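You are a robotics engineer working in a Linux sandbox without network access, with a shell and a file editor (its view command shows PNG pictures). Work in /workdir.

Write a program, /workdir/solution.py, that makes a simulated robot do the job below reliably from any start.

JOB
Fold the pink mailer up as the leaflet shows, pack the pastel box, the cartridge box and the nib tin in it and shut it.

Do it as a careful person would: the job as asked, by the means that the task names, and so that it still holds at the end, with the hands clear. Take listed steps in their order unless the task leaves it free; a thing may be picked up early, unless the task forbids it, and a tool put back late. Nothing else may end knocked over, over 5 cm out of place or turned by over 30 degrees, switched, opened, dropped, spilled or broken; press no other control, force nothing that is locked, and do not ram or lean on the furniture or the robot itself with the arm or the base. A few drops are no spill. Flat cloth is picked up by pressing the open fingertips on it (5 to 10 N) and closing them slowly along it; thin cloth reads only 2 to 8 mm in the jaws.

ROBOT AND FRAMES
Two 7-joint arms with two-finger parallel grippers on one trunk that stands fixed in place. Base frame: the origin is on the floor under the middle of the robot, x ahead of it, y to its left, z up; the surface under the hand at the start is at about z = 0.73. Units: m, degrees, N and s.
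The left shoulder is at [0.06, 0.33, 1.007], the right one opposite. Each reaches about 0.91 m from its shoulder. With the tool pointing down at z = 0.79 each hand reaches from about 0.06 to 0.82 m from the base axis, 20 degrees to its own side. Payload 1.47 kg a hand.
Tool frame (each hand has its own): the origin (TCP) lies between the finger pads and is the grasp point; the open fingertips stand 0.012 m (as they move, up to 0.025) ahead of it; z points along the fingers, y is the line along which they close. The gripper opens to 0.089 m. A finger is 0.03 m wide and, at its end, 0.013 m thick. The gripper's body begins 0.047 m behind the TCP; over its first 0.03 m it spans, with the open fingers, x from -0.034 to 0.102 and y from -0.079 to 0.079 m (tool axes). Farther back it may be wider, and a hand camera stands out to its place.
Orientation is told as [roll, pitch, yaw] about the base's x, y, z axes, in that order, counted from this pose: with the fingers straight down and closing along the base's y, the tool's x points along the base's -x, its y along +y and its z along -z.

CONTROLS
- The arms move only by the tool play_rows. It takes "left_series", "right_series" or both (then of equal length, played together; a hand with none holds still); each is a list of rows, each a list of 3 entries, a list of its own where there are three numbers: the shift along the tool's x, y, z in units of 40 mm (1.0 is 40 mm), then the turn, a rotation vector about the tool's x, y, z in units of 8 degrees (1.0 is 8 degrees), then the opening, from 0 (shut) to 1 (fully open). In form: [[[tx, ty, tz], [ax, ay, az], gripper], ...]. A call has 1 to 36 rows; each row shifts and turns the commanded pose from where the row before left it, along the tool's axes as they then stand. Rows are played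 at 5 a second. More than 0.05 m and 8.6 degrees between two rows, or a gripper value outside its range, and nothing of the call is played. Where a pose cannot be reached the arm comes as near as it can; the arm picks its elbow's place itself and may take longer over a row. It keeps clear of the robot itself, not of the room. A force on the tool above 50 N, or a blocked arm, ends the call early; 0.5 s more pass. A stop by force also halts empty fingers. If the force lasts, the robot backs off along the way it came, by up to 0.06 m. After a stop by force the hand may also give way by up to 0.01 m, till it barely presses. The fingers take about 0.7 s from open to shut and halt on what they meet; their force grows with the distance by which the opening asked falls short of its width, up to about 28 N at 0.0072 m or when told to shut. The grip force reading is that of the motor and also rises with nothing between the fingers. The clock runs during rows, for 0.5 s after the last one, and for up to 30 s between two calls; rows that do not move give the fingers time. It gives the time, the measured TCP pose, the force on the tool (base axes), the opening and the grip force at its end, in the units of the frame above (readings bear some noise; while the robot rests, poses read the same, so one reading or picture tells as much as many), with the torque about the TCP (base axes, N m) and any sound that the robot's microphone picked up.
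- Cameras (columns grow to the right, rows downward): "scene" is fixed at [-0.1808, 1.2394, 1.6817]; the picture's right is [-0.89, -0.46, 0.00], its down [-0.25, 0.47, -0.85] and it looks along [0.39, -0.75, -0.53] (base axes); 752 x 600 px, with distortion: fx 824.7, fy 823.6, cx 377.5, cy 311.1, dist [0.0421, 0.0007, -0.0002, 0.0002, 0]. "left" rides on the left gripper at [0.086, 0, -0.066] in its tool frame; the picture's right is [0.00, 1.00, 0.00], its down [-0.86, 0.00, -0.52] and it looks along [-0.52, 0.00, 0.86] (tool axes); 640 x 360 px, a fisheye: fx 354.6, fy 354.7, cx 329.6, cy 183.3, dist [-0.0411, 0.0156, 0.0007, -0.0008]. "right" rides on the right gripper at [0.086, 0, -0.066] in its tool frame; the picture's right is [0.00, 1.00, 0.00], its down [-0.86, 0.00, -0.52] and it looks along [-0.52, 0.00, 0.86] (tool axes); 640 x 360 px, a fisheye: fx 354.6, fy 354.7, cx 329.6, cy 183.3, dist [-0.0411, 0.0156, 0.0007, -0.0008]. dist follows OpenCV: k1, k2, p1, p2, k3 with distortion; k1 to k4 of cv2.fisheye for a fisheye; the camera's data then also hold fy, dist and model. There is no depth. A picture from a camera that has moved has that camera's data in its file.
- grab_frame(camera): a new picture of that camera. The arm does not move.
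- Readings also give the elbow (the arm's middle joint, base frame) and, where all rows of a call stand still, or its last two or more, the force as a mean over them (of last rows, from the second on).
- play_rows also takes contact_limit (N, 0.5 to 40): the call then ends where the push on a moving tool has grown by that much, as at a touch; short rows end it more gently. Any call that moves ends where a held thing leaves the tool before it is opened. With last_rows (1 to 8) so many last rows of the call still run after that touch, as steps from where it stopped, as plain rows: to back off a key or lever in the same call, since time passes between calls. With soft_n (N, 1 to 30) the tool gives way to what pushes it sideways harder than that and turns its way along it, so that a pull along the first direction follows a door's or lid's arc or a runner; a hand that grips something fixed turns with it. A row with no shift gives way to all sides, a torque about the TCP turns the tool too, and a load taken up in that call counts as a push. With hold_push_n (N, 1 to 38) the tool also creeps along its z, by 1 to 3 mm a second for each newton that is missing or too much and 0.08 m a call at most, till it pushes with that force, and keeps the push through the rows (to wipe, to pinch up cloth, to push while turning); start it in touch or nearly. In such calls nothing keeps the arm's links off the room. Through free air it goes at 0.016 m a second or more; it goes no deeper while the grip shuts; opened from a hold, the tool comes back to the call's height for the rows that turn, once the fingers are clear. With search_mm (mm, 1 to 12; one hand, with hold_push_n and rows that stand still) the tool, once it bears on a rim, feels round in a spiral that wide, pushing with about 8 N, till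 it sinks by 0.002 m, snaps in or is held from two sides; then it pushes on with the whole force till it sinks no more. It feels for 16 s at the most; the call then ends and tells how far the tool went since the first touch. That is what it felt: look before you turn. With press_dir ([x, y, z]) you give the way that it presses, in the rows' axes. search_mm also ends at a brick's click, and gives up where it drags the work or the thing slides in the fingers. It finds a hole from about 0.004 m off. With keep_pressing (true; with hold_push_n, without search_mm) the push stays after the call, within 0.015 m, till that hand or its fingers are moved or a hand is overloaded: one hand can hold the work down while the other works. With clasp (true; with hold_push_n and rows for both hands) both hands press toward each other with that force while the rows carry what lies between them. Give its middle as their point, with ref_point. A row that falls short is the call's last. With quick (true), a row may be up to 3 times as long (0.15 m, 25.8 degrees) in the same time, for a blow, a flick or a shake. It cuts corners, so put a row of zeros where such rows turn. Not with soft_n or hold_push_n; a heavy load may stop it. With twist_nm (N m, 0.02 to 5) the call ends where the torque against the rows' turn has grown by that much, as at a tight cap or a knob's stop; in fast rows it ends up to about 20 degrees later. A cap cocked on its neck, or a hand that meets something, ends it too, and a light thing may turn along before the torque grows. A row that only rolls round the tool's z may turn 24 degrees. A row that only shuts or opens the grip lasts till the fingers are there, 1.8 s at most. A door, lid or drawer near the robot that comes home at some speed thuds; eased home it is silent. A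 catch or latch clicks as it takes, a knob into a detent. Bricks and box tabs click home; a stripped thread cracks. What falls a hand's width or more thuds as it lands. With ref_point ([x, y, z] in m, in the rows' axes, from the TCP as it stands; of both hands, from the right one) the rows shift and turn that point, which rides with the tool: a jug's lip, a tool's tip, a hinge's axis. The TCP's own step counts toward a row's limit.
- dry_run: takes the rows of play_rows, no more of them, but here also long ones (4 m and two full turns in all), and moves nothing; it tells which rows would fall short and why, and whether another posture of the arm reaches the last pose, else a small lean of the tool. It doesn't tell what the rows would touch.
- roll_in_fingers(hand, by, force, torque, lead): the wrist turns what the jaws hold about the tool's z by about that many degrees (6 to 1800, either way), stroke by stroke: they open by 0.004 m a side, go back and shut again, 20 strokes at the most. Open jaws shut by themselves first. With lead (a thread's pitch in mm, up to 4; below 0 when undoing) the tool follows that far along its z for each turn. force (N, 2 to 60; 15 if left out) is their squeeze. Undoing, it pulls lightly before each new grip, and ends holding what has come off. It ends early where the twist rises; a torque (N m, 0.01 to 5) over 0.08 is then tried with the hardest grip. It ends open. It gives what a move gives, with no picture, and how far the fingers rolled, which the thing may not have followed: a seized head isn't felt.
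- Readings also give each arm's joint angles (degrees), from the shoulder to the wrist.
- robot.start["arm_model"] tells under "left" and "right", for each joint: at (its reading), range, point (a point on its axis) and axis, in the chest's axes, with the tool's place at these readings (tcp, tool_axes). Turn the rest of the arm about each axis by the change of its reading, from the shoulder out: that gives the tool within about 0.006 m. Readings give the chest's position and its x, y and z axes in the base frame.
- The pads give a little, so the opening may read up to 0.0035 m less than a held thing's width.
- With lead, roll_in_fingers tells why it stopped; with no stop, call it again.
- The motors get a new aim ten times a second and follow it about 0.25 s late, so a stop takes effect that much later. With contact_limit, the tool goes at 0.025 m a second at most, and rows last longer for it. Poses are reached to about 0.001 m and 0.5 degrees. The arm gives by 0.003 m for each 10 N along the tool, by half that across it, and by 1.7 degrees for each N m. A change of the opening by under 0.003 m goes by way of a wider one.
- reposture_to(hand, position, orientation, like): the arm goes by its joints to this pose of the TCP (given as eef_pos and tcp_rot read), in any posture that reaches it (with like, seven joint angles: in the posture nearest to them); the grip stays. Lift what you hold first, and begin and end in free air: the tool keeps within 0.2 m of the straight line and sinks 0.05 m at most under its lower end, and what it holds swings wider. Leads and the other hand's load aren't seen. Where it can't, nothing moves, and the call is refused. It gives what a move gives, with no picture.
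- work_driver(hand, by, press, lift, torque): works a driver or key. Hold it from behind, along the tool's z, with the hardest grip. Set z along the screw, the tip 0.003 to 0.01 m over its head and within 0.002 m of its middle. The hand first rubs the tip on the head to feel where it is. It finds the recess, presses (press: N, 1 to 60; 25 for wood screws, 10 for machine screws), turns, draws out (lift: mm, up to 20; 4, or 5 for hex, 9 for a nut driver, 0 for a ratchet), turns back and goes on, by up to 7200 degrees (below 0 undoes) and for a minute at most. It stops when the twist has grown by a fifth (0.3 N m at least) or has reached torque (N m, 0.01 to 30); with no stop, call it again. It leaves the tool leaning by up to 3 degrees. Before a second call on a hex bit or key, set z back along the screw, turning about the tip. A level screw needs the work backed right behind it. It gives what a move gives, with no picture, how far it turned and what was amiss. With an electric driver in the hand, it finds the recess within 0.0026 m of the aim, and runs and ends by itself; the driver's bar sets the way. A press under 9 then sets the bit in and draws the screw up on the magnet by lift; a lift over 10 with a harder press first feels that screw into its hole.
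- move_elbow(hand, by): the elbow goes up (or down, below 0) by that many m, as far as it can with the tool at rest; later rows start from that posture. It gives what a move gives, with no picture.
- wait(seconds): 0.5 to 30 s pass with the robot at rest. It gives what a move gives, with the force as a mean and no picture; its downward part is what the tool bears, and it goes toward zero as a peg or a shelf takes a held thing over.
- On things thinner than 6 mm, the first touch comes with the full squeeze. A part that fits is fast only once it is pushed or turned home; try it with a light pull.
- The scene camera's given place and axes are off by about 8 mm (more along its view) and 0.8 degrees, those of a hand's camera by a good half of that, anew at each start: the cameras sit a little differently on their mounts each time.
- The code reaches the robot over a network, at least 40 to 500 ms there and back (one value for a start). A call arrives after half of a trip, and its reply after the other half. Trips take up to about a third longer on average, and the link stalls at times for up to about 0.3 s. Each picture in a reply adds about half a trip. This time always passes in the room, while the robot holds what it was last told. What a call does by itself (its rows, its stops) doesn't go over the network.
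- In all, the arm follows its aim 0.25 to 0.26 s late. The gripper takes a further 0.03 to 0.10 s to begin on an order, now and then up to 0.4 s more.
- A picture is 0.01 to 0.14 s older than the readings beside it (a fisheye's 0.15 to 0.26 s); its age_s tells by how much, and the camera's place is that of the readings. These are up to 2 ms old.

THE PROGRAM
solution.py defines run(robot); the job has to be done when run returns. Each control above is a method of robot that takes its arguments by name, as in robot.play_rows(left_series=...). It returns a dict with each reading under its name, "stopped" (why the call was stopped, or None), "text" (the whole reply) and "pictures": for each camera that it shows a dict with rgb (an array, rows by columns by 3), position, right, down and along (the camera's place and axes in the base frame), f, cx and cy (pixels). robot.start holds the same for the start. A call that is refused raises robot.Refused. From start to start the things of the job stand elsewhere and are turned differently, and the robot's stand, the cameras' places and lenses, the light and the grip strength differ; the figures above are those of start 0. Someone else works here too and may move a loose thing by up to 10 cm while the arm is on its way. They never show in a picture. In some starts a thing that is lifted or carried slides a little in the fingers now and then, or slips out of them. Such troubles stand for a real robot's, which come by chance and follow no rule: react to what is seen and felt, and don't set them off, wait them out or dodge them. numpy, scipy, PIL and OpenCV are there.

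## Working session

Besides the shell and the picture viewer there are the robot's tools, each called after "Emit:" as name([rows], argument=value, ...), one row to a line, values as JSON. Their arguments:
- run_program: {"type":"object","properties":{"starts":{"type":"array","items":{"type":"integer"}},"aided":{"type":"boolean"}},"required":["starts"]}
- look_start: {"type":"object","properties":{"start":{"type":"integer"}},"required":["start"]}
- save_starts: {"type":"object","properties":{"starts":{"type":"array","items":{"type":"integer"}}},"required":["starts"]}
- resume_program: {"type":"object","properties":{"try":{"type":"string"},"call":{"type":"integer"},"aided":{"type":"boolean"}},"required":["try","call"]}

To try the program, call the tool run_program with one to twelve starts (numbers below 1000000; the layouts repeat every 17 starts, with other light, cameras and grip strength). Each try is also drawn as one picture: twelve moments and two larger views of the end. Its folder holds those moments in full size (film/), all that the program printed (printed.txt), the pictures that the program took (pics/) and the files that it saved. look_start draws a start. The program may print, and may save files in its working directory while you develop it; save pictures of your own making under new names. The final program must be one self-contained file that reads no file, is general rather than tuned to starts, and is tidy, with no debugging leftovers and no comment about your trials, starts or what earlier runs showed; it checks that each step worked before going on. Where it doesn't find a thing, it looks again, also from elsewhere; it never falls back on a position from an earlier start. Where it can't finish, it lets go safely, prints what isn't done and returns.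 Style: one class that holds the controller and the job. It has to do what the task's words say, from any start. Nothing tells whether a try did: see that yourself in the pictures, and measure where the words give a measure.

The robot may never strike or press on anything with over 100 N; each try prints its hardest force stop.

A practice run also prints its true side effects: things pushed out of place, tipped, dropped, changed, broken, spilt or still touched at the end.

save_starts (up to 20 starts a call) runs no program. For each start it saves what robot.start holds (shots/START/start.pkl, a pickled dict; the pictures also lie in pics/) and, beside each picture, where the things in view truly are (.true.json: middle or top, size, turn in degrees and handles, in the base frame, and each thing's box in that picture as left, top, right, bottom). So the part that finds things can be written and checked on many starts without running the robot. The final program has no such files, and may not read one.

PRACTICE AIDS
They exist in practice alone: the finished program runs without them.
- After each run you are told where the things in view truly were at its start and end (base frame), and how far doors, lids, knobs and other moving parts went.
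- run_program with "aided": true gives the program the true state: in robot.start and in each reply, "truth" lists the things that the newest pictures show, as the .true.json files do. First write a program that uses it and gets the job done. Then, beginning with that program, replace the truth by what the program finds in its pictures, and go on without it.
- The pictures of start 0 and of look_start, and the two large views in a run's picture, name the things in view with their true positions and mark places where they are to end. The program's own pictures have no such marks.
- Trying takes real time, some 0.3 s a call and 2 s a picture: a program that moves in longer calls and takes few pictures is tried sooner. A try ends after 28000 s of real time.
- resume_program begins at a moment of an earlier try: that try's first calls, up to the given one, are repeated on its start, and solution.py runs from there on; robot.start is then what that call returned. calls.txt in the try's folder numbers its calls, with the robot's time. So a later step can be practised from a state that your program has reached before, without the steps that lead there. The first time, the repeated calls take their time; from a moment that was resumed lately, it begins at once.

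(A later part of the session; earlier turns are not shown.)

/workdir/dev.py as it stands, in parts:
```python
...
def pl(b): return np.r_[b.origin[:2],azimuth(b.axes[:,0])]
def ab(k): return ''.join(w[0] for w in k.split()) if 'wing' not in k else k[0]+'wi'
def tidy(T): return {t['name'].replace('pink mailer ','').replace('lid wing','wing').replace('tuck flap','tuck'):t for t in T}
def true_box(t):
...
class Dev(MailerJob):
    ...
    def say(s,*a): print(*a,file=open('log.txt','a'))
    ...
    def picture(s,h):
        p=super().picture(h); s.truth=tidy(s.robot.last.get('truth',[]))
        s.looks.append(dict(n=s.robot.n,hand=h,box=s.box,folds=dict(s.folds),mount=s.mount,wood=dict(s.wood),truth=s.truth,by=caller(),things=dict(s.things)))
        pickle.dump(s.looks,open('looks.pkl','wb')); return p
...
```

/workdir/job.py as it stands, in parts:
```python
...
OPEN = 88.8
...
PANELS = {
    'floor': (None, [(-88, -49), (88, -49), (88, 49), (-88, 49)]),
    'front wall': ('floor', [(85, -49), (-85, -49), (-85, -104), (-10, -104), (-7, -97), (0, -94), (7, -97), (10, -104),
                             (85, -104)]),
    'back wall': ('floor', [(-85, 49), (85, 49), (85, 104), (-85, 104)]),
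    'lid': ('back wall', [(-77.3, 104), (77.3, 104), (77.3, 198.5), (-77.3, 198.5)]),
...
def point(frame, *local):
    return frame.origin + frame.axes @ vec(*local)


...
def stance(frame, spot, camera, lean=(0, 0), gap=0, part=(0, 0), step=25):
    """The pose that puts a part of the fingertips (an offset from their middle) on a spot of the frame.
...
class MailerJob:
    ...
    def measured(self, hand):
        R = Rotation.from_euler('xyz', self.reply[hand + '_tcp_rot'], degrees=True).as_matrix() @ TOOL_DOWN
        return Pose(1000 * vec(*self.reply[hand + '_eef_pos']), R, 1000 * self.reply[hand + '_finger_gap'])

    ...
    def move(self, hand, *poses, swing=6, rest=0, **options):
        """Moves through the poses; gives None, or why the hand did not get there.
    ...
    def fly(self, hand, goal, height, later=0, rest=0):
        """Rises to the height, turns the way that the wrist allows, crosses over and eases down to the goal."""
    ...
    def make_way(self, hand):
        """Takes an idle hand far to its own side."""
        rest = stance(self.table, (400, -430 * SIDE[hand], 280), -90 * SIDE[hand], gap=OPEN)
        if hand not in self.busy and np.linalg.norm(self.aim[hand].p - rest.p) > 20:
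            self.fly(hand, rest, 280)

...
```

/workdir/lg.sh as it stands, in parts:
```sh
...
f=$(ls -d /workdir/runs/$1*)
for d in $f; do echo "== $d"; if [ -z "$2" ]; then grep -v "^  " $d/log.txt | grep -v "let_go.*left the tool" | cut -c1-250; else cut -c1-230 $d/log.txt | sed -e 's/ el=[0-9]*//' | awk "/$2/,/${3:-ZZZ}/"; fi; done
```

Emit:
run_program(starts=[16,5], aided=true)

```text
start 16: the program ran to its end; ended at 95 s after 47 calls; force stops 3, the hardest at 50 N; side effects: none; picture: runs/118_start16/film.png
truly, at the start (base frame, m): pink mailer middle [0.555, -0.184, 0.733], turned 45.0 degrees; pastel box middle [0.329, 0.118, 0.739], turned 135.0 degrees; pink mailer inside top [0.552, -0.181, 0.734], turned 45.0 degrees; cartridge box middle [0.324, -0.17, 0.738], turned 38.0 degrees; nib tin middle [0.509, 0.168, 0.738], turned 154.0 degrees; pink mailer left wall top middle [0.452, -0.288, 0.733], turned to -0.1 degrees (shut 90.0, open 0.0); pink mailer left inner wall middle [0.43, -0.31, 0.733], turned to 0.2 degrees (shut 90.0, open 0.0); pink mailer left outer wall middle [0.473, -0.266, 0.733], turned to -0.1 degrees (shut 90.0, open 0.0); pink mailer left front ear middle [0.534, -0.312, 0.735], turned to -0.1 degrees (shut 90.0, open 0.0); teal art marker cap middle [0.42, 0.239, 0.74], turned 82.0 degrees; pink mailer left back ear middle [0.427, -0.207, 0.732], turned to 0.4 degrees (shut 90.0, open 0.0); yellow art marker cap middle [0.328, 0.236, 0.74], turned 102.0 degrees; orange art marker cap middle [0.436, 0.291, 0.74], turned 89.0 degrees; pink mailer front wall middle [0.609, -0.237, 0.735], turned to -0.1 degrees (shut 90.0, open 0.0); pink mailer left lid wing middle [0.379, -0.146, 0.732],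 turned to 0.6 degrees (shut 90.0, open 0.0); album spacer middle [0.414, -0.495, 0.747], turned -90.0 degrees
truly, at the end (base frame, m): pink mailer middle [0.572, -0.225, 0.733], turned 49.0 degrees; pastel box middle [0.329, 0.118, 0.739], turned 135.0 degrees; pink mailer inside top [0.569, -0.223, 0.734], turned 49.0 degrees; cartridge box middle [0.315, -0.177, 0.738], turned 33.0 degrees; nib tin middle [0.509, 0.168, 0.738], turned 154.0 degrees; pink mailer back wall middle [0.514, -0.175, 0.732], turned to 1.1 degrees (shut 90.0, open 0.0); pink mailer right back ear middle [0.585, -0.096, 0.732], turned to 0.8 degrees (shut 90.0, open 0.0); pink mailer right outer wall middle [0.648, -0.138, 0.733], turned to -0.1 degrees (shut 90.0, open 0.0); pink mailer right wall top middle [0.669, -0.115, 0.733], turned to 0.5 degrees (shut 90.0, open 0.0); pink mailer lid middle [0.458, -0.125, 0.731], turned to 0.1 degrees (shut 90.0, open 0.0); pink mailer right lid wing middle [0.522, -0.052, 0.732], turned to 0.7 degrees (shut 90.0, open 0.0); pink mailer front wall middle [0.629, -0.275, 0.734], turned to -0.3 degrees (shut 90.0, open 0.0); pink mailer right front ear middle [0.698, -0.195, 0.733], turned to -2.0 degrees (shut 90.0, open 0.0); pink mailer right inner wall middle [0.688, -0.092, 0.733], turned to 0.6 degrees (shut 90.0, open 0.0); pink mailer left back ear middle [0.446, -0.256, 0.732], turned to 1.0 degrees (shut 90.0, open 0.0); pink mailer left outer wall middle [0.496, -0.312, 0.733], turned to -0.1 degrees (shut 90.0, open 0.0)
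truly, parts that move: pink mailer left wall top turns from 90 (shut) to 0 (open) degrees: -0.1 at the start, -0.2 to -0 on the way, 0 at the end; pink mailer left inner wall turns from 90 (shut) to 0 (open) degrees: 0.2 at the start, -0.2 to 0.2 on the way, -0.1 at the end; pink mailer left outer wall turns from 90 (shut) to 0 (open) degrees: -0.1 at the start, -0.2 to 1.4 on the way, -0.1 at the end; pink mailer left front ear turns from 90 (shut) to 0 (open) degrees: -0.1 at the start, -0.1 to 2.1 on the way, 0.3 at the end; pink mailer left back ear turns from 90 (shut) to 0 (open) degrees: 0.4 at the start, 0.4 to 1 on the way, 1 at the end; pink mailer front wall turns from 90 (shut) to 0 (open) degrees: -0.1 at the start, -0.4 to 0.5 on the way, -0.3 at the end; pink mailer left lid wing turns from 90 (shut) to 0 (open) degrees: 0.6 at the start, 0.6 to 1 on the way, 0.8 at the end; pink mailer back wall turns from 90 (shut) to 0 (open) degrees: 0.9 at the start, 0.2 to 1.1 on the way, 1.1 at the end

start 5: the program ran to its end; ended at 80 s after 48 calls; force stops 3, the hardest at 50 N; side effects: none; picture: runs/118_start5/film.png
truly, at the start (base frame, m): pink mailer middle [0.637, -0.206, 0.733], turned -112.0 degrees; pastel box middle [0.519, 0.044, 0.739], turned 146.0 degrees; pink mailer inside top [0.641, -0.208, 0.734], turned -112.0 degrees; cartridge box middle [0.692, 0.157, 0.738], turned 72.0 degrees; nib tin middle [0.61, 0.038, 0.738], turned 89.0 degrees; yellow art marker cap middle [0.528, 0.236, 0.74], turned 102.0 degrees; blue art marker cap middle [0.507, 0.286, 0.74], turned 102.0 degrees; pink mailer right front ear middle [0.527, -0.276, 0.732], turned to 1.0 degrees (shut 90.0, open 0.0); red art marker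 cap middle [0.517, 0.347, 0.74], turned 87.0 degrees; teal art marker cap middle [0.62, 0.239, 0.74], turned 82.0 degrees; pink mailer front wall middle [0.566, -0.178, 0.733], turned to 0.1 degrees (shut 90.0, open 0.0); pink art marker cap middle [0.506, 0.392, 0.74], turned 103.0 degrees; orange art marker cap middle [0.636, 0.291, 0.74], turned 89.0 degrees; pink mailer right outer wall middle [0.593, -0.314, 0.732], turned to 0.9 degrees (shut 90.0, open 0.0); pink mailer right wall top middle [0.581, -0.342, 0.732], turned to 0.1 degrees (shut 90.0, open 0.0); pink mailer right inner wall middle [0.57, -0.37, 0.732], turned to 0.1 degrees (shut 90.0, open 0.0)
truly, at the end (base frame, m): pink mailer middle [0.641, -0.189, 0.733], turned -118.0 degrees; pastel box middle [0.519, 0.044, 0.739], turned 146.0 degrees; pink mailer inside top [0.645, -0.191, 0.734], turned -118.0 degrees; cartridge box middle [0.692, 0.157, 0.738], turned 72.0 degrees; nib tin middle [0.61, 0.038, 0.738], turned 89.0 degrees; pink mailer left outer wall middle [0.696, -0.087, 0.734], turned to -0.5 degrees (shut 90.0, open 0.0); pink mailer left front ear middle [0.625, -0.06, 0.734], turned to 0.2 degrees (shut 90.0, open 0.0); pink mailer front wall middle [0.574, -0.153, 0.733], turned to 0.5 degrees (shut 90.0, open 0.0); pink mailer left wall top middle [0.71, -0.059, 0.734], turned to -0.2 degrees (shut 90.0, open 0.0); pink mailer left back ear middle [0.757, -0.13, 0.734], turned to 0.6 degrees (shut 90.0, open 0.0); pink mailer back wall middle [0.709, -0.225, 0.733], turned to -0.0 degrees (shut 90.0, open 0.0); pink mailer left inner wall middle [0.724, -0.033, 0.734], turned to 0.1 degrees (shut 90.0, open 0.0); pink mailer right front ear middle [0.526, -0.248, 0.732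], turned to 0.9 degrees (shut 90.0, open 0.0); pink mailer right outer wall middle [0.587, -0.292, 0.732], turned to 0.8 degrees (shut 90.0, open 0.0); pink mailer left lid wing middle [0.821, -0.174, 0.733], turned to -2.3 degrees (shut 90.0, open 0.0); pink mailer lid middle [0.775, -0.26, 0.733], turned to 0.2 degrees (shut 90.0, open 0.0)
truly, parts that move: pink mailer right front ear turns from 90 (shut) to 0 (open) degrees: 1 at the start, 0.7 to 1.2 on the way, 0.9 at the end; pink mailer front wall turns from 90 (shut) to 0 (open) degrees: 0.1 at the start, 0.1 to 1 on the way, 0.5 at the end; pink mailer right outer wall turns from 90 (shut) to 0 (open) degrees: 0.9 at the start, 0.4 to 1 on the way, 0.8 at the end; pink mailer right wall top turns from 90 (shut) to 0 (open) degrees: 0.1 at the start, 0 to 0.2 on the way, 0.1 at the end; pink mailer right inner wall turns from 90 (shut) to 0 (open) degrees: 0.1 at the start, -0 to 0.1 on the way, 0 at the end; pink mailer left front ear turns from 90 (shut) to 0 (open) degrees: -0.1 at the start, -0.1 to 0.2 on the way, 0.2 at the end; pink mailer left outer wall turns from 90 (shut) to 0 (open) degrees: -0.3 at the start, -0.8 to 0.4 on the way, -0.5 at the end; pink mailer left wall top turns from 90 (shut) to 0 (open) degrees: -0.1 at the start, -0.4 to -0.1 on the way, -0.2 at the end
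```

```bash
cd /workdir; for s in 16 5; do cut -c1-330 runs/118_start$s/log.txt | sed -e 's/ q=.*//' ; done
```

```text
  1 l t=4 fly:377<make_way:597 tip=[326.5 542.2 279.9] err=[-1.6  0.6 -0.1] F=[0.2 0.3 0.1] gap=88.7
  2 r t=9 fly:377 tip=[ 41.   43.2 200.4] err=[-1.6  1.   0.3] F=[ 0.2  0.  -0. ] gap=88.9
TRUE 3 start t=8.7 [0.561, -0.198, 0.733] 47.0 1 [0.73, 0.735] {'bw': (732, 1.0), 'rbe': (732, 0.4), 'row': (733, -0.1), 'rwi': (732, 0.5), 'l': (732, 0.4), 'rwt': (732, 0.4), 'fw': (734, -0.1), 'riw': (733, 0.7), 'rfe': (734, -0.7), 'lbe': (732, 0.4), 'low': (733, -0.1)}
  4 r t=12 fly:377 tip=[-1.   0.2 19.9] err=[-1.   0.2 -0.1] F=[0.2 0.2 0.7] gap=0.2
  5 r t=14  tip=[-1.1  0.4  7. ] err=[-1.1  0.4 -1. ] F=[-0.2  0.1 -0.3] gap=0.2
  6 r t=16  tip=[-0.9  0.4  4.7] err=[-0.9  0.5 -0.3] F=[ 0.2 -0.1  0. ] gap=0.2
  7 r t=18  tip=[-0.5 -0.1  3.2] err=[-0.5  0.   0.2] F=[-0.4  0.5  3. ] gap=0.2
  8 r t=20  tip=[-0.7  0.5  2.9] err=[-0.8  0.6  2.9] F=[-1.2  1.4  9.8] gap=0.2
!  9 right  stopped in row 1 (right hand): the force on the tool passed its limit at 50 N (the readings are from after the stop); the commanded pose is now the measured one
  9 r t=21  tip=[-1.4  0.   3.5] err=[0. 0. 0.] F=[-1.3  0.7  5.1] gap=0.2
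  10 r t=23  tip=[ 2.2 -0.5 30.4] err=[ 2.2 -0.5  0.4] F=[-0.  -0.3 -0.6] gap=0.2
  11 r t=26 fly:377 tip=[ 43.9  40.5 201.6] err=[-0.1 -0.3  1.5] F=[-0.   0.   0.1] gap=88.9
TRUE 12 pressed 0 0 t=25.7 [0.569, -0.213, 0.733] 49.0 1 [0.73, 0.735] {'bw': (732, 1.0), 'rbe': (732, 0.9), 'row': (732, 0.0), 'rwi': (732, 0.7), 'rwt': (732, 0.5), 'l': (732, 0.1), 'riw': (733, 0.7), 'fw': (734, -0.3), 'rfe': (733, -1.9), 'lbe': (732, 0.8), 'low': (733, -0.1)}
  13 r t=30 fly:377 tip=[-68.4 -36.4  18.8] err=[ 1.5 -1.4 -1.2] F=[-0.3  0.7 -0.6] gap=0.0
  14 r t=32  tip=[-68.5 -36.4   8.3] err=[ 1.4 -1.3  0.3] F=[ 0.2  0.3 -0.3] gap=0.0
  15 r t=33  tip=[-68.4 -36.4   5.1] err=[ 1.6 -1.3  0.1] F=[0.1 0.3 0. ] gap=0.0
  16 r t=35  tip=[-68.6 -36.6   3.6] err=[ 1.3 -1.5  0.6] F=[-0.7 -0.1  2.3] gap=0.0
  17 r t=36  tip=[-67.3 -36.    3. ] err=[ 2.7 -0.9  3. ] F=[-1.5 -0.   7.2] gap=0.0
!  18 right  stopped in row 3 (right hand): the force on the tool passed its limit at 50 N (the readings are from after the stop); the commanded pose is now the measured one
  18 r t=38  tip=[-67.6 -36.5   3.8] err=[0. 0. 0.] F=[-0.2 -0.1  0.3] gap=0.0
  19 r t=40  tip=[-70.  -35.5  30.7] err=[-0.1 -0.4  0.7] F=[ 0.8 -0.2 -1. ] gap=0.0
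  20 r t=43 fly:377 tip=[ 44.3  41.7 200.4] err=[-1.1  2.5  0.4] F=[0.5 0.2 0.4] gap=88.7
TRUE 21 pressed -70 -35 t=42.7 [0.57, -0.215, 0.733] 49.0 1 [0.73, 0.735] {'bw': (732, 1.0), 'rbe': (732, 0.7), 'row': (732, 0.0), 'rwt': (732, 0.5), 'l': (732, 0.1), 'rwi': (732, 0.7), 'fw': (734, -0.3), 'rfe': (733, -2.2), 'riw': (733, 0.7), 'lbe': (732, 0.9), 'low': (733, -0.1)}
  22 r t=46 fly:377 tip=[ 70.6 -35.3  19.3] err=[ 0.6 -0.2 -0.7] F=[ 0.4 -1.   0.4] gap=0.0
  23 r t=49  tip=[ 70.7 -34.9   7.1] err=[ 0.6  0.2 -0.9] F=[ 0.3 -0.1  0. ] gap=0.0
  24 r t=50  tip=[ 70.9 -35.3   4.7] err=[ 0.8 -0.2 -0.3] F=[ 0.  -0.2  0.6] gap=0.0
  25 r t=52  tip=[ 70.8 -35.6   3. ] err=[ 0.7 -0.5 -0. ] F=[-0.1  0.3  3.3] gap=0.0
!  26 right  stopped in row 3 (right hand): the force on the tool passed its limit at 50 N (the readings are from after the stop); the commanded pose is now the measured one
  26 r t=54  tip=[ 71.  -35.7   3.5] err=[0. 0. 0.] F=[-1.2  0.6  9.7] gap=0.0
  27 r t=56  tip=[ 71.7 -35.1  31.2] err=[ 1.6 -0.   1.2] F=[ 0.4 -0.6  1. ] gap=0.0
  28 r t=59 fly:377 tip=[ 43.8  39.4 200.4] err=[-1.5  0.   0.3] F=[-0.6  0.4  0. ] gap=89.0
TRUE 29 pressed 70 -35 t=59.0 [0.57, -0.22, 0.732] 49.0 1 [0.73, 0.735] {'bw': (732, 1.0), 'rbe': (732, 0.8), 'row': (732, 0.1), 'rwt': (732, 0.4), 'l': (732, 0.1), 'rwi': (732, 0.8), 'fw': (734, -0.4), 'rfe': (733, -2.1), 'riw': (733, 0.6), 'lbe': (732, 0.7), 'low': (732, -0.1)}
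  30 r t=62 fly:377 tip=[70.9 34.5 19.9] err=[ 0.8 -0.4 -0.1] F=[ 0.3 -0.4 -0.2] gap=0.0
  31 r t=65  tip=[70.6 34.3  9.6] err=[ 0.5 -0.7  1.6] F=[ 0.1 -0.2 -0.1] gap=0.0
  32 r t=66  tip=[70.  34.7  6.3] err=[-0.1 -0.3  1.3] F=[0.3 0.1 0. ] gap=0.0
  33 r t=68  tip=[70.9 34.1  4.5] err=[ 0.8 -0.8  1.5] F=[-0.   0.1  0. ] gap=0.0
  34 r t=70  tip=[70.8 34.   2.9] err=[ 0.7 -0.9  2.9] F=[-1.2  0.9  5.7] gap=0.0
  35 r t=72  tip=[72.8 33.2  2.8] err=[ 2.6 -1.7  6.8] F=[-4.2  2.8 13.2] gap=0.0
  36 r t=74  tip=[70.3 34.5 30.5] err=[ 0.2 -0.4  0.5] F=[ 0.8 -0.2  0.1] gap=0.0
  37 r t=77 fly:377 tip=[ 45.2  40.5 200.2] err=[-0.1  1.2  0.1] F=[-0.5  0.1  0.5] gap=88.9
TRUE 38 pressed 70 35 t=77.0 [0.571, -0.223, 0.732] 49.0 1 [0.73, 0.735] {'bw': (732, 1.0), 'rbe': (732, 0.8), 'row': (732, -0.1), 'rwt': (732, 0.5), 'l': (732, 0.1), 'rwi': (732, 0.8), 'fw': (734, -0.4), 'rfe': (733, -1.8), 'riw': (733, 0.7), 'lbe': (732, 0.8), 'low': (732, -0.1)}
  39 r t=81 fly:377 tip=[-70.6  35.7  20.3] err=[-0.6  0.7  0.3] F=[ 0.4  0.3 -0.2] gap=0.0
  40 r t=83  tip=[-69.   35.    8.5] err=[ 1.  -0.   0.5] F=[-0.  -0.2 -0.1] gap=0.0
  41 r t=84  tip=[-69.4  34.4   5.6] err=[ 0.6 -0.6  0.6] F=[ 0.1 -0.1  0.3] gap=0.0
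  42 r t=86  tip=[-68.9  35.2   3.5] err=[1.1 0.2 0.5] F=[-0.   0.4  0.3] gap=0.0
  43 r t=88  tip=[-69.4  34.4   3. ] err=[ 0.6 -0.5  3. ] F=[-1.9  1.6  7.2] gap=0.0
  44 r t=89  tip=[-68.6  33.1   2.9] err=[ 1.3 -1.9  6.9] F=[-3.   2.9 13.4] gap=0.0
  45 r t=91  tip=[-69.9  35.3  30. ] err=[ 0.1  0.3 -0. ] F=[-0.1  0.7 -0.5] gap=0.0
  46 r t=94 fly:377 tip=[ 44.6  39.4 199.9] err=[-0.6 -0.  -0.1] F=[ 0.4 -0.1  0.3] gap=88.6
TRUE 47 pressed -70 35 t=94.1 [0.572, -0.225, 0.732] 49.0 1 [0.73, 0.735] {'bw': (732, 1.1), 'rbe': (732, 0.8), 'row': (732, 0.1), 'rwt': (732, 0.5), 'l': (732, 0.1), 'rwi': (732, 0.7), 'fw': (734, -0.4), 'rfe': (733, -2.1), 'riw': (733, 0.6), 'lbe': (732, 1.0), 'low': (732, -0.1)}
  1 l t=4 fly:377<make_way:597 tip=[-499.1 -460.2  279.1] err=[-0.3  0.4 -0.9] F=[-0.1  0.1  0.2] gap=88.8
  2 r t=8 fly:377 tip=[-55.5 -22.7 199.5] err=[ 0.   0.1 -0.5] F=[0.1 0.3 0. ] gap=88.7
TRUE 3 start t=8.3 [0.645, -0.194, 0.733] -116.0 1 [0.73, 0.735] {'fw': (733, 0.1), 'low': (734, -0.4), 'lfe': (734, -0.1), 'lwt': (734, -0.1), 'bw': (733, -0.1), 'lbe': (734, -0.1), 'liw': (734, -0.1), 'rfe': (732, 0.9), 'row': (732, 0.7), 'rbe': (732, 1.0), 'l': (733, 0.1)}
  4 r t=11 fly:377 tip=[ 0.9  0.7 19.1] err=[ 0.8  0.7 -0.9] F=[-0.3 -0.   0.1] gap=0.2
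  5 r t=13  tip=[-0.8  0.2  8. ] err=[-0.8  0.2 -0. ] F=[ 0.  -0.1  0.2] gap=0.2
  6 r t=14  tip=[ 0.1 -0.3  4. ] err=[ 0.1 -0.3 -1. ] F=[0.1 0.  0.1] gap=0.2
  7 r t=16  tip=[-0.4 -0.8  3.3] err=[-0.4 -0.8  0.3] F=[ 0.7 -0.5  4.3] gap=0.2
  8 r t=18  tip=[-0.3 -0.3  2.9] err=[-0.3 -0.3  2.9] F=[ 1.  -1.4 11.3] gap=0.2
!  9 right  stopped in row 3 (right hand): the force on the tool passed its limit at 50 N (the readings are from after the stop); the commanded pose is now the measured one
  9 r t=19  tip=[-0.3 -0.   4. ] err=[0. 0. 0.] F=[-0.1  0.2  0.8] gap=0.2
  10 r t=21  tip=[-0.4  1.6 31.3] err=[-0.3  1.5  1.3] F=[-0.1 -0.6  1.1] gap=0.2
  11 r t=23 fly:377 tip=[-54.  -26.5 202.1] err=[-0.1 -0.1  2. ] F=[-0.3 -0.1  0.3] gap=88.9
TRUE 12 pressed 0 0 t=23.1 [0.647, -0.183, 0.733] -120.0 1 [0.73, 0.735] {'fw': (733, 0.6), 'low': (734, -0.5), 'lfe': (735, 0.2), 'lwt': (734, -0.2), 'bw': (733, -0.1), 'lbe': (734, -0.0), 'liw': (734, -0.2), 'rfe': (732, 1.0), 'row': (731, 0.9), 'rbe': (732, 1.1), 'l': (733, 0.1)}
  13 r t=26 fly:377 tip=[-70.4 -33.3  20. ] err=[-0.3  1.7 -0. ] F=[ 0.1 -0.5  0.1] gap=0.0
  14 r t=28  tip=[-69.3 -33.2   8.4] err=[0.7 1.7 0.4] F=[ 0.  -0.1  0.1] gap=0.0
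  15 r t=29  tip=[-69.5 -33.7   5.4] err=[0.5 1.3 0.4] F=[-0.1 -0.   0.1] gap=0.0
  16 r t=30  tip=[-69.3 -33.4   4.4] err=[0.8 1.5 1.4] F=[-0.3 -0.2  1.3] gap=0.0
  17 r t=32  tip=[-69.9 -32.7   3.1] err=[0.2 2.2 3.1] F=[ 0.8 -0.4  5.9] gap=0.0
!  18 right  stopped in row 1 (right hand): the force on the tool passed its limit at 50 N (the readings are from after the stop); the commanded pose is now the measured one
  18 r t=32  tip=[-69.7 -33.    2.8] err=[0. 0. 0.] F=[-1.1  1.2  1.2] gap=0.0
  19 r t=34  tip=[-69.1 -34.3  29.3] err=[ 0.9  0.7 -0.7] F=[-0.5  0.1  0.2] gap=0.0
  20 r t=36 fly:377 tip=[-51.3 -30.6 200.2] err=[ 0.8 -0.7  0.2] F=[ 0.2 -0.1  0.6] gap=88.8
TRUE 21 pressed -70 -35 t=35.9 [0.643, -0.181, 0.733] -120.0 1 [0.73, 0.735] {'low': (734, -0.5), 'lfe': (734, 0.1), 'fw': (733, 0.6), 'lwt': (734, -0.2), 'lbe': (734, -0.0), 'bw': (733, -0.1), 'liw': (734, -0.1), 'rfe': (732, 1.0), 'row': (732, 0.9), 'lwi': (733, -2.5), 'l': (733, 0.0)}
  22 r t=39 fly:377 tip=[ 69.5 -34.5  20.3] err=[-0.4  0.5  0.3] F=[ 0.5 -0.6  0.3] gap=0.0
  23 r t=41  tip=[ 70.6 -35.    7.8] err=[ 0.7  0.  -0.2] F=[ 0.2 -0.1 -0.1] gap=0.0
  24 r t=42  tip=[ 70.7 -34.9   4.5] err=[ 0.8  0.1 -0.5] F=[ 0.   0.1 -0.3] gap=0.0
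  25 r t=44  tip=[ 71.1 -35.2   3.4] err=[ 1.2 -0.1  0.4] F=[ 0.6 -0.5  1.7] gap=0.0
  26 r t=45  tip=[ 70.  -35.3   2.8] err=[ 0.1 -0.2  2.8] F=[ 1.9 -1.6  7.4] gap=0.0
  27 r t=46  tip=[ 70.2 -34.4   3. ] err=[0.4 0.7 7. ] F=[ 3.6 -4.7 17.1] gap=0.0
  28 r t=48  tip=[ 70.7 -35.1  29.6] err=[ 0.7 -0.1 -0.4] F=[0.1 0.5 0.2] gap=0.0
  29 r t=51 fly:377 tip=[-51.1 -30.2 199.1] err=[ 0.7 -0.1 -0.9] F=[-0.5 -0.3  0.2] gap=88.7
TRUE 30 pressed 70 -35 t=50.6 [0.644, -0.185, 0.733] -119.0 1 [0.73, 0.736] {'lfe': (735, 0.1), 'low': (734, -0.5), 'fw': (733, 0.4), 'lwt': (734, -0.2), 'lbe': (734, -0.0), 'bw': (733, -0.1), 'liw': (734, -0.1), 'rfe': (732, 1.0), 'row': (732, 0.8), 'lwi': (733, -2.2), 'l': (733, 0.1)}
  31 r t=54 fly:377 tip=[69.5 35.8 20.4] err=[-0.6  0.7  0.4] F=[-0.7 -1.1  0.6] gap=0.0
  32 r t=56  tip=[70.  35.9  8.6] err=[-0.   0.8  0.6] F=[-0.  -0.1 -0.3] gap=0.0
  33 r t=57  tip=[70.2 36.   5.9] err=[0.1 0.9 0.9] F=[-0.1 -0.5  0.1] gap=0.0
  34 r t=58  tip=[69.9 36.   3.4] err=[-0.1  1.   0.4] F=[-0.2 -0.   0. ] gap=0.0
  35 r t=59  tip=[70.  36.1  3.1] err=[0.1 1.1 3.1] F=[ 1.2 -1.3  5.7] gap=0.0
  36 r t=61  tip=[69.7 37.1  2.9] err=[-0.2  2.1  6.9] F=[ 2.8 -2.7 13.4] gap=0.0
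  37 r t=62  tip=[70.  35.2 30.2] err=[0.  0.1 0.2] F=[ 0.6 -0.7 -0.4] gap=0.0
  38 r t=65 fly:377 tip=[-54.7 -28.7 199.4] err=[-2.3  0.5 -0.7] F=[-0.4 -0.1  0.4] gap=88.9
TRUE 39 pressed 70 35 t=65.2 [0.645, -0.189, 0.733] -118.0 1 [0.73, 0.735] {'lfe': (735, 0.1), 'low': (734, -0.5), 'fw': (733, 0.4), 'lwt': (734, -0.2), 'lbe': (734, -0.0), 'liw': (734, -0.1), 'bw': (733, -0.0), 'rfe': (732, 1.0), 'row': (731, 0.9), 'lwi': (733, -2.4), 'l': (733, 0.2)}
  40 r t=68 fly:377 tip=[-71.1  35.6  20.8] err=[-1.1  0.6  0.8] F=[-0.2  0.4 -0.4] gap=0.0
  41 r t=70  tip=[-71.   36.1   8.5] err=[-1.   1.1  0.5] F=[ 0.2  0.  -0. ] gap=0.0
  42 r t=71  tip=[-70.8  35.    6.4] err=[-0.7 -0.   1.4] F=[ 0.4 -0.1 -0. ] gap=0.0
  43 r t=73  tip=[-70.6  35.8   4. ] err=[-0.5  0.8  1. ] F=[ 0.4 -0.1  2.4] gap=0.0
  44 r t=74  tip=[-71.4  35.9   3. ] err=[-1.3  0.8  3. ] F=[0.4 0.2 6.6] gap=0.0
!  45 right  stopped in row 4 (right hand): the force on the tool passed its limit at 50 N (the readings are from after the stop); the commanded pose is now the measured one
  45 r t=76  tip=[-70.9  36.2   3.4] err=[0. 0. 0.] F=[ 1.2 -1.1 13.5] gap=0.0
  46 r t=78  tip=[-70.4  35.2  29.9] err=[-0.3  0.1 -0.1] F=[ 0.3  0.9 -0.4] gap=0.0
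  47 r t=80 fly:377 tip=[-51.  -28.6 200.3] err=[ 2.  -0.4  0.3] F=[ 0.4 -0.3 -0.2] gap=88.6
TRUE 48 pressed -70 35 t=80.2 [0.641, -0.189, 0.733] -118.0 1 [0.73, 0.735] {'low': (734, -0.5), 'lfe': (734, 0.2), 'fw': (733, 0.5), 'lwt': (734, -0.2), 'lbe': (734, 0.6), 'bw': (733, -0.1), 'liw': (734, 0.1), 'rfe': (732, 0.9), 'row': (731, 0.8), 'lwi': (733, -2.3), 'l': (733, 0.1)}
```

```bash
cd /workdir; cat > t3.py <<'E'
from dev import *
class T(Dev):
    def true(s,h,tag):
        s.picture(h); t=s.truth; b=true_box(t)
        if b: s.box=b
        m=t.get('pink mailer',{})
        s.say('TRUE',s.robot.n,tag,'t=%.1f'%s.reply['time'],m.get('centre'),m.get('yaw'),m.get('tilt'),m.get('foot_top_z'),{ab(k):(round(v['centre'][2]*1000),v['now']) for k,v in t.items() if k in PANELS and 'now' in v and 'wall' in k and 'top' not in k})
        return m.get('foot_top_z',[0,1])[1]>0.7335
    def look(s,tag,h='right'):
        o=s.box.origin; s.fly(h,stance(s.table,(o[0],o[1]+60,200),-90,gap=OPEN),150,rest=1); return s.true(h,tag)
    def test(s):
        t=tidy(s.robot.start['truth']); s.box=true_box(t); h='right'
        s.make_way('left'); s.look('start')
        hi=-1 if abs(pl(s.box)[2]-47)<20 else 1
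        # drag from the top, at the lid
        for k in range(2):
            p=point(s.box,0,100,0); P=lambda z,st=25,dx=0: stance(s.table,(p[0]+dx,p[1],z),-90,step=st)
            s.fly(h,P(20),60); s.move(h,P(6,6),P(0,2),rest=1)
            s.move(h,P(0,5,-30),rest=1); s.move(h,P(0,5,-60),rest=1); s.move(h,P(6,3,-60),P(30,25,-60))
            if not s.look('dragged'): return
        for k in range(2):
            C=[point(s.box,x,y,0) for x in (-70,70) for y in (-35,35)]; p=max(C,key=lambda c:hi*c[1])
            P=lambda z,st=25: stance(s.table,(p[0],p[1],z),-90,step=st)
            s.fly(h,P(20),60); s.move(h,P(5,5))
            for _ in range(4):
                if not s.move(h,s.aim[h],rest=20,hold_push_n=30): break
            s.aim[h]=s.measured(h)._replace(gap=0)
            s.move(h,P(6,3),P(30))
            if not s.look('pressed'): return
E

```

```text
(no output)
```

Emit:
run_program(starts=[16,5], aided=true)

```text
start 16: the program ran to its end; ended at 70 s after 29 calls; force stops 3, the hardest at 50 N; side effects: none; picture: runs/119_start16/film.png
truly, at the start (base frame, m): pink mailer middle [0.555, -0.184, 0.733], turned 45.0 degrees; pastel box middle [0.329, 0.118, 0.739], turned 135.0 degrees; pink mailer inside top [0.552, -0.181, 0.734], turned 45.0 degrees; cartridge box middle [0.324, -0.17, 0.738], turned 38.0 degrees; nib tin middle [0.509, 0.168, 0.738], turned 154.0 degrees; pink mailer left wall top middle [0.452, -0.288, 0.733], turned to -0.1 degrees (shut 90.0, open 0.0); pink mailer left inner wall middle [0.43, -0.31, 0.733], turned to 0.2 degrees (shut 90.0, open 0.0); pink mailer left outer wall middle [0.473, -0.266, 0.733], turned to -0.1 degrees (shut 90.0, open 0.0); pink mailer left front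 ear middle [0.534, -0.312, 0.735], turned to -0.1 degrees (shut 90.0, open 0.0); teal art marker cap middle [0.42, 0.239, 0.74], turned 82.0 degrees; pink mailer left back ear middle [0.427, -0.207, 0.732], turned to 0.4 degrees (shut 90.0, open 0.0); yellow art marker cap middle [0.328, 0.236, 0.74], turned 102.0 degrees; orange art marker cap middle [0.436, 0.291, 0.74], turned 89.0 degrees; pink mailer front wall middle [0.609, -0.237, 0.735], turned to -0.1 degrees (shut 90.0, open 0.0); pink mailer left lid wing middle [0.379, -0.146, 0.732], turned to 0.6 degrees (shut 90.0, open 0.0); album spacer middle [0.414, -0.495, 0.747], turned -90.0 degrees
truly, at the end (base frame, m): pink mailer middle [0.561, -0.239, 0.733], turned 52.0 degrees; pastel box middle [0.329, 0.118, 0.739], turned 135.0 degrees; pink mailer inside top [0.558, -0.236, 0.734], turned 52.0 degrees; cartridge box middle [0.31, -0.176, 0.738], turned 35.0 degrees; nib tin middle [0.509, 0.168, 0.738], turned 154.0 degrees; pink mailer back wall middle [0.501, -0.191, 0.732], turned to 1.0 degrees (shut 90.0, open 0.0); pink mailer right back ear middle [0.568, -0.109, 0.732], turned to 0.7 degrees (shut 90.0, open 0.0); pink mailer right outer wall middle [0.633, -0.148, 0.732], turned to -0.1 degrees (shut 90.0, open 0.0); pink mailer right wall top middle [0.652, -0.123, 0.732], turned to 0.5 degrees (shut 90.0, open 0.0); pink mailer lid middle [0.442, -0.145, 0.732], turned to 0.1 degrees (shut 90.0, open 0.0); pink mailer front wall middle [0.621, -0.286, 0.734], turned to -0.3 degrees (shut 90.0, open 0.0); pink mailer right lid wing middle [0.502, -0.069, 0.732], turned to 0.8 degrees (shut 90.0, open 0.0); pink mailer right front ear middle [0.686, -0.202, 0.733], turned to -1.7 degrees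 (shut 90.0, open 0.0); pink mailer right inner wall middle [0.671, -0.1, 0.733], turned to 0.8 degrees (shut 90.0, open 0.0); pink mailer left back ear middle [0.437, -0.276, 0.732], turned to 1.0 degrees (shut 90.0, open 0.0); pink mailer left outer wall middle [0.49, -0.33, 0.733], turned to -0.1 degrees (shut 90.0, open 0.0)
truly, parts that move: pink mailer left wall top turns from 90 (shut) to 0 (open) degrees: -0.1 at the start, -0.1 to -0 on the way, -0.1 at the end; pink mailer left inner wall turns from 90 (shut) to 0 (open) degrees: 0.2 at the start, 0.1 to 0.2 on the way, 0.1 at the end; pink mailer left outer wall turns from 90 (shut) to 0 (open) degrees: -0.1 at the start, -0.3 to 0.2 on the way, -0.1 at the end; pink mailer left front ear turns from 90 (shut) to 0 (open) degrees: -0.1 at the start, -0.1 to 0.4 on the way, 0.4 at the end; pink mailer left back ear turns from 90 (shut) to 0 (open) degrees: 0.4 at the start, 0.4 to 1.1 on the way, 1 at the end; pink mailer front wall turns from 90 (shut) to 0 (open) degrees: -0.1 at the start, -0.4 to 0.8 on the way, -0.3 at the end; pink mailer left lid wing turns from 90 (shut) to 0 (open) degrees: 0.6 at the start, 0.4 to 1.2 on the way, 0.9 at the end; pink mailer back wall turns from 90 (shut) to 0 (open) degrees: 0.9 at the start, 0 to 1.1 on the way, 1 at the end

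start 5: the program ran to its end; ended at 60 s after 32 calls; force stops 4, the hardest at 50 N; side effects: none; picture: runs/119_start5/film.png
truly, at the start (base frame, m): pink mailer middle [0.637, -0.206, 0.733], turned -112.0 degrees; pastel box middle [0.519, 0.044, 0.739], turned 146.0 degrees; pink mailer inside top [0.641, -0.208, 0.734], turned -112.0 degrees; cartridge box middle [0.692, 0.157, 0.738], turned 72.0 degrees; nib tin middle [0.61, 0.038, 0.738], turned 89.0 degrees; yellow art marker cap middle [0.528, 0.236, 0.74], turned 102.0 degrees; blue art marker cap middle [0.507, 0.286, 0.74], turned 102.0 degrees; pink mailer right front ear middle [0.527, -0.276, 0.732], turned to 1.0 degrees (shut 90.0, open 0.0); red art marker cap middle [0.517, 0.347, 0.74], turned 87.0 degrees; teal art marker cap middle [0.62, 0.239, 0.74], turned 82.0 degrees; pink mailer front wall middle [0.566, -0.178, 0.733], turned to 0.1 degrees (shut 90.0, open 0.0); pink art marker cap middle [0.506, 0.392, 0.74], turned 103.0 degrees; orange art marker cap middle [0.636, 0.291, 0.74], turned 89.0 degrees; pink mailer right outer wall middle [0.593, -0.314, 0.732], turned to 0.9 degrees (shut 90.0, open 0.0); pink mailer right wall top middle [0.581, -0.342, 0.732], turned to 0.1 degrees (shut 90.0, open 0.0); pink mailer right inner wall middle [0.57, -0.37, 0.732], turned to 0.1 degrees (shut 90.0, open 0.0)
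truly, at the end (base frame, m): pink mailer middle [0.625, -0.186, 0.733], turned -120.0 degrees; pastel box middle [0.519, 0.044, 0.739], turned 146.0 degrees; pink mailer inside top [0.629, -0.188, 0.734], turned -120.0 degrees; cartridge box middle [0.692, 0.157, 0.738], turned 72.0 degrees; nib tin middle [0.61, 0.038, 0.738], turned 89.0 degrees; pink mailer left front ear middle [0.613, -0.057, 0.735], turned to 0.3 degrees (shut 90.0, open 0.0); pink mailer left outer wall middle [0.683, -0.085, 0.734], turned to -0.5 degrees (shut 90.0, open 0.0); pink mailer front wall middle [0.559, -0.148, 0.733], turned to 0.7 degrees (shut 90.0, open 0.0); pink mailer left wall top middle [0.698, -0.058, 0.734], turned to -0.2 degrees (shut 90.0, open 0.0); pink mailer left back ear middle [0.743, -0.131, 0.734], turned to 0.1 degrees (shut 90.0, open 0.0); pink mailer back wall middle [0.692, -0.224, 0.733], turned to -0.1 degrees (shut 90.0, open 0.0); pink mailer left inner wall middle [0.713, -0.032, 0.734], turned to -0.1 degrees (shut 90.0, open 0.0); pink mailer right front ear middle [0.508, -0.241, 0.732], turned to 0.9 degrees (shut 90.0, open 0.0); pink mailer right outer wall middle [0.568, -0.287, 0.731], turned to 0.9 degrees (shut 90.0, open 0.0); pink mailer left lid wing middle [0.805, -0.177, 0.733], turned to -2.3 degrees (shut 90.0, open 0.0); pink mailer lid middle [0.757, -0.261, 0.733], turned to 0.0 degrees (shut 90.0, open 0.0)
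truly, parts that move: pink mailer right front ear turns from 90 (shut) to 0 (open) degrees: 1 at the start, 0.6 to 1 on the way, 0.9 at the end; pink mailer front wall turns from 90 (shut) to 0 (open) degrees: 0.1 at the start, 0.1 to 1 on the way, 0.7 at the end; pink mailer right outer wall turns from 90 (shut) to 0 (open) degrees: 0.9 at the start, 0.3 to 1.1 on the way, 0.9 at the end; pink mailer right wall top turns from 90 (shut) to 0 (open) degrees: 0.1 at the start, -0.1 to 0.2 on the way, 0 at the end; pink mailer right inner wall turns from 90 (shut) to 0 (open) degrees: 0.1 at the start, 0.1 to 0.1 on the way, 0.1 at the end; pink mailer left outer wall turns from 90 (shut) to 0 (open) degrees: -0.4 at the start, -0.9 to 0.2 on the way, -0.5 at the end; pink mailer left front ear turns from 90 (shut) to 0 (open) degrees: -0.1 at the start, -0.2 to 0.3 on the way, 0.3 at the end; pink mailer left wall top turns from 90 (shut) to 0 (open) degrees: -0.1 at the start, -0.3 to 0.2 on the way, -0.2 at the end
```

```bash
cd /workdir; for s in 16 5; do cut -c1-300 runs/119_start$s/log.txt | sed -e 's/ q=.*//' -e 's/(the readings.*//' | grep -v fly ; done
```

```text
TRUE 3 start t=8.7 [0.561, -0.198, 0.733] 47.0 1 [0.73, 0.735] {'bw': (732, 0.9), 'row': (733, -0.1), 'fw': (734, -0.0), 'riw': (733, 0.8), 'low': (733, -0.2)}
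!  5 right  stopped in row 7 (right hand): the force on the tool passed its limit at 50 N 
  5 r t=15  tip=[ -0.2 100.5   3. ] err=[0. 0. 0.] F=[-0.2 -0.1 -0.1] gap=0.2
!  6 right  stopped in row 6 (right hand): the force on the tool passed its limit at 50 N 
  6 r t=17  tip=[-13.6 115.1   3. ] err=[0. 0. 0.] F=[0.3 0.7 0.8] gap=0.2
  7 r t=19  tip=[-38.3 142.5   2.6] err=[ 2.4 -1.4  2.6] F=[ 1.5 -2.7  7.4] gap=0.2
!  8 right  stopped in row 3 (right hand): the force on the tool passed its limit at 50 N 
  8 r t=21  tip=[-41.9 144.4   2.8] err=[0. 0. 0.] F=[-3.6  0.5  9.3] gap=0.2
TRUE 10 dragged t=23.6 [0.561, -0.215, 0.733] 48.0 1 [0.73, 0.735] {'bw': (732, 1.1), 'row': (732, -0.0), 'riw': (733, 0.7), 'fw': (734, -0.1)}
  12 r t=30  tip=[  0.9 100.4   3. ] err=[0.8 0.4 3. ] F=[-1.4  2.3  8.1] gap=0.0
  13 r t=32  tip=[-17.4 120.8   3. ] err=[ 2.5 -1.5  3. ] F=[ 0.8 -1.8  7.2] gap=0.0
  14 r t=34  tip=[-37.7 143.9   2.7] err=[ 2.2 -0.7  2.7] F=[ 0.6 -1.7  5.7] gap=0.0
  15 r t=36  tip=[-41.5 145.6  29.7] err=[-1.4  0.9 -0.3] F=[-1.1  0.5  0.8] gap=0.0
TRUE 17 dragged t=38.7 [0.555, -0.23, 0.733] 48.0 1 [0.73, 0.735] {'bw': (732, 1.0), 'row': (733, -0.0), 'riw': (733, 0.5), 'fw': (734, -0.0)}
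  19 r t=44  tip=[-69.4 -35.3   5.6] err=[ 0.5 -0.3  0.6] F=[-0.1  0.7 -0.3] gap=0.0
  20 r t=49  tip=[-67.8 -37.7   3. ] err=[ 2.  -2.6 -2. ] F=[-5.2  5.5 27. ] gap=0.0
  21 r t=51  tip=[-71.8 -31.2  17.2] err=[ -1.7   3.7 -12.8] F=[-0.4  0.3 -0.3] gap=0.0
TRUE 23 pressed t=53.7 [0.561, -0.238, 0.733] 51.0 1 [0.73, 0.735] {'bw': (732, 1.1), 'row': (733, 0.0), 'fw': (734, -0.4), 'riw': (733, 0.5), 'low': (733, -0.2)}
  25 r t=59  tip=[-70.7 -34.9   2.9] err=[-0.7  0.  -2.1] F=[-5.1  6.7 28.9] gap=0.0
  26 r t=64  tip=[-68.9 -36.2   2.7] err=[ 1.1 -1.1 -2.3] F=[-4.4  7.5 30.9] gap=0.0
  27 r t=66  tip=[-72.3 -31.2  12.9] err=[ -2.2   3.7 -17.1] F=[-0.7 -0.8 -0.1] gap=0.0
TRUE 29 pressed t=68.7 [0.561, -0.239, 0.733] 52.0 1 [0.73, 0.735] {'bw': (732, 1.1), 'row': (733, -0.1), 'fw': (734, -0.4), 'riw': (733, 0.6), 'low': (733, -0.1)}
TRUE 3 start t=8.3 [0.645, -0.194, 0.733] -116.0 1 [0.73, 0.735] {'fw': (733, 0.1), 'low': (734, -0.4), 'bw': (733, -0.1), 'liw': (734, -0.1), 'row': (732, 0.7)}
  5 r t=14  tip=[ -0.1 100.4   3.5] err=[-0.1  0.3  3.5] F=[ 1.6 -1.2 13.3] gap=0.0
  6 r t=16  tip=[14.2 73.2  3.2] err=[1.  0.1 3.2] F=[ 3.5 -4.7 24.5] gap=0.0
  7 r t=18  tip=[26.5 45.6  3.1] err=[ 0.3 -0.5  3.1] F=[-0.8  0.6  3.2] gap=0.0
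  8 r t=19  tip=[26.3 44.6 28.7] err=[-0.  -1.5 -1.3] F=[ 0.6 -0.1 -0.3] gap=0.0
TRUE 10 dragged t=21.6 [0.64, -0.183, 0.733] -120.0 1 [0.73, 0.735] {'low': (734, -0.5), 'fw': (733, 0.3), 'bw': (733, -0.1), 'liw': (734, -0.2), 'row': (732, 0.9)}
  12 r t=27  tip=[  1.4 100.2   3.5] err=[1.4 0.1 3.5] F=[ 2.6 -3.5 13.1] gap=0.0
  13 r t=29  tip=[16.7 74.3  3.1] err=[1.6 0.2 3.1] F=[ 2.5 -1.9 15.2] gap=0.0
  14 r t=31  tip=[31.7 48.3  3.1] err=[1.6 0.2 3.1] F=[ 0.6 -0.2  4.9] gap=0.0
  15 r t=32  tip=[32.3 46.4 27.2] err=[ 2.1 -1.7 -2.8] F=[-0.4 -0.  -0.4] gap=0.0
TRUE 17 dragged t=34.7 [0.631, -0.183, 0.733] -121.0 1 [0.73, 0.736] {'low': (734, -0.5), 'fw': (733, 0.4), 'bw': (733, -0.1), 'liw': (734, -0.2), 'row': (731, 0.9)}
  19 r t=39  tip=[-69.9 -35.1   4.7] err=[ 0.1 -0.1 -0.3] F=[-0.2 -0.1 -0.5] gap=0.1
!  20 right  stopped in row 3 (right hand): the force on the tool passed its limit at 50 N 
  20 r t=40  tip=[-70.2 -34.1   3.6] err=[0. 0. 0.] F=[ 0.5 -1.2  6. ] gap=0.1
!  21 right  stopped in row 2 (right hand): the force on the tool passed its limit at 50 N 
  21 r t=41  tip=[-70.8 -32.9   3.6] err=[0. 0. 0.] F=[ 1.2 -1.   8.2] gap=0.1
!  22 right  stopped in row 3 (right hand): the force on the tool passed its limit at 50 N 
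  22 r t=42  tip=[-71.6 -32.5   3.2] err=[0. 0. 0.] F=[ 2.  -0.9  9.2] gap=0.1
!  23 right  stopped in row 2 (right hand): the force on the tool passed its limit at 50 N 
  23 r t=43  tip=[-71.7 -32.4   3.4] err=[0. 0. 0.] F=[ 0.6 -0.5  8. ] gap=0.1
  24 r t=44  tip=[-68.9 -34.7  30. ] err=[ 1.2  0.3 -0. ] F=[0.3 0.2 0.9] gap=0.1
TRUE 26 pressed t=46.7 [0.625, -0.185, 0.733] -120.0 1 [0.73, 0.735] {'low': (734, -0.5), 'fw': (733, 0.7), 'bw': (733, -0.0), 'liw': (734, -0.0), 'row': (732, 0.9)}
  28 r t=51  tip=[-69.8 -35.3   5. ] err=[ 0.2 -0.4 -0. ] F=[-0.2 -0.7  0.1] gap=0.1
  29 r t=56  tip=[-73.7 -30.6   2.8] err=[-3.4  4.1 -2.2] F=[ 5.5 -4.3 26.9] gap=0.1
  30 r t=57  tip=[-65.9 -39.   11.4] err=[  3.7  -3.7 -18.6] F=[ 0.1  0.4 -0.7] gap=0.1
TRUE 32 pressed t=59.4 [0.625, -0.186, 0.733] -120.0 1 [0.73, 0.736] {'fw': (733, 0.7), 'low': (734, -0.5), 'bw': (733, -0.1), 'liw': (734, -0.1), 'row': (731, 0.8)}
```

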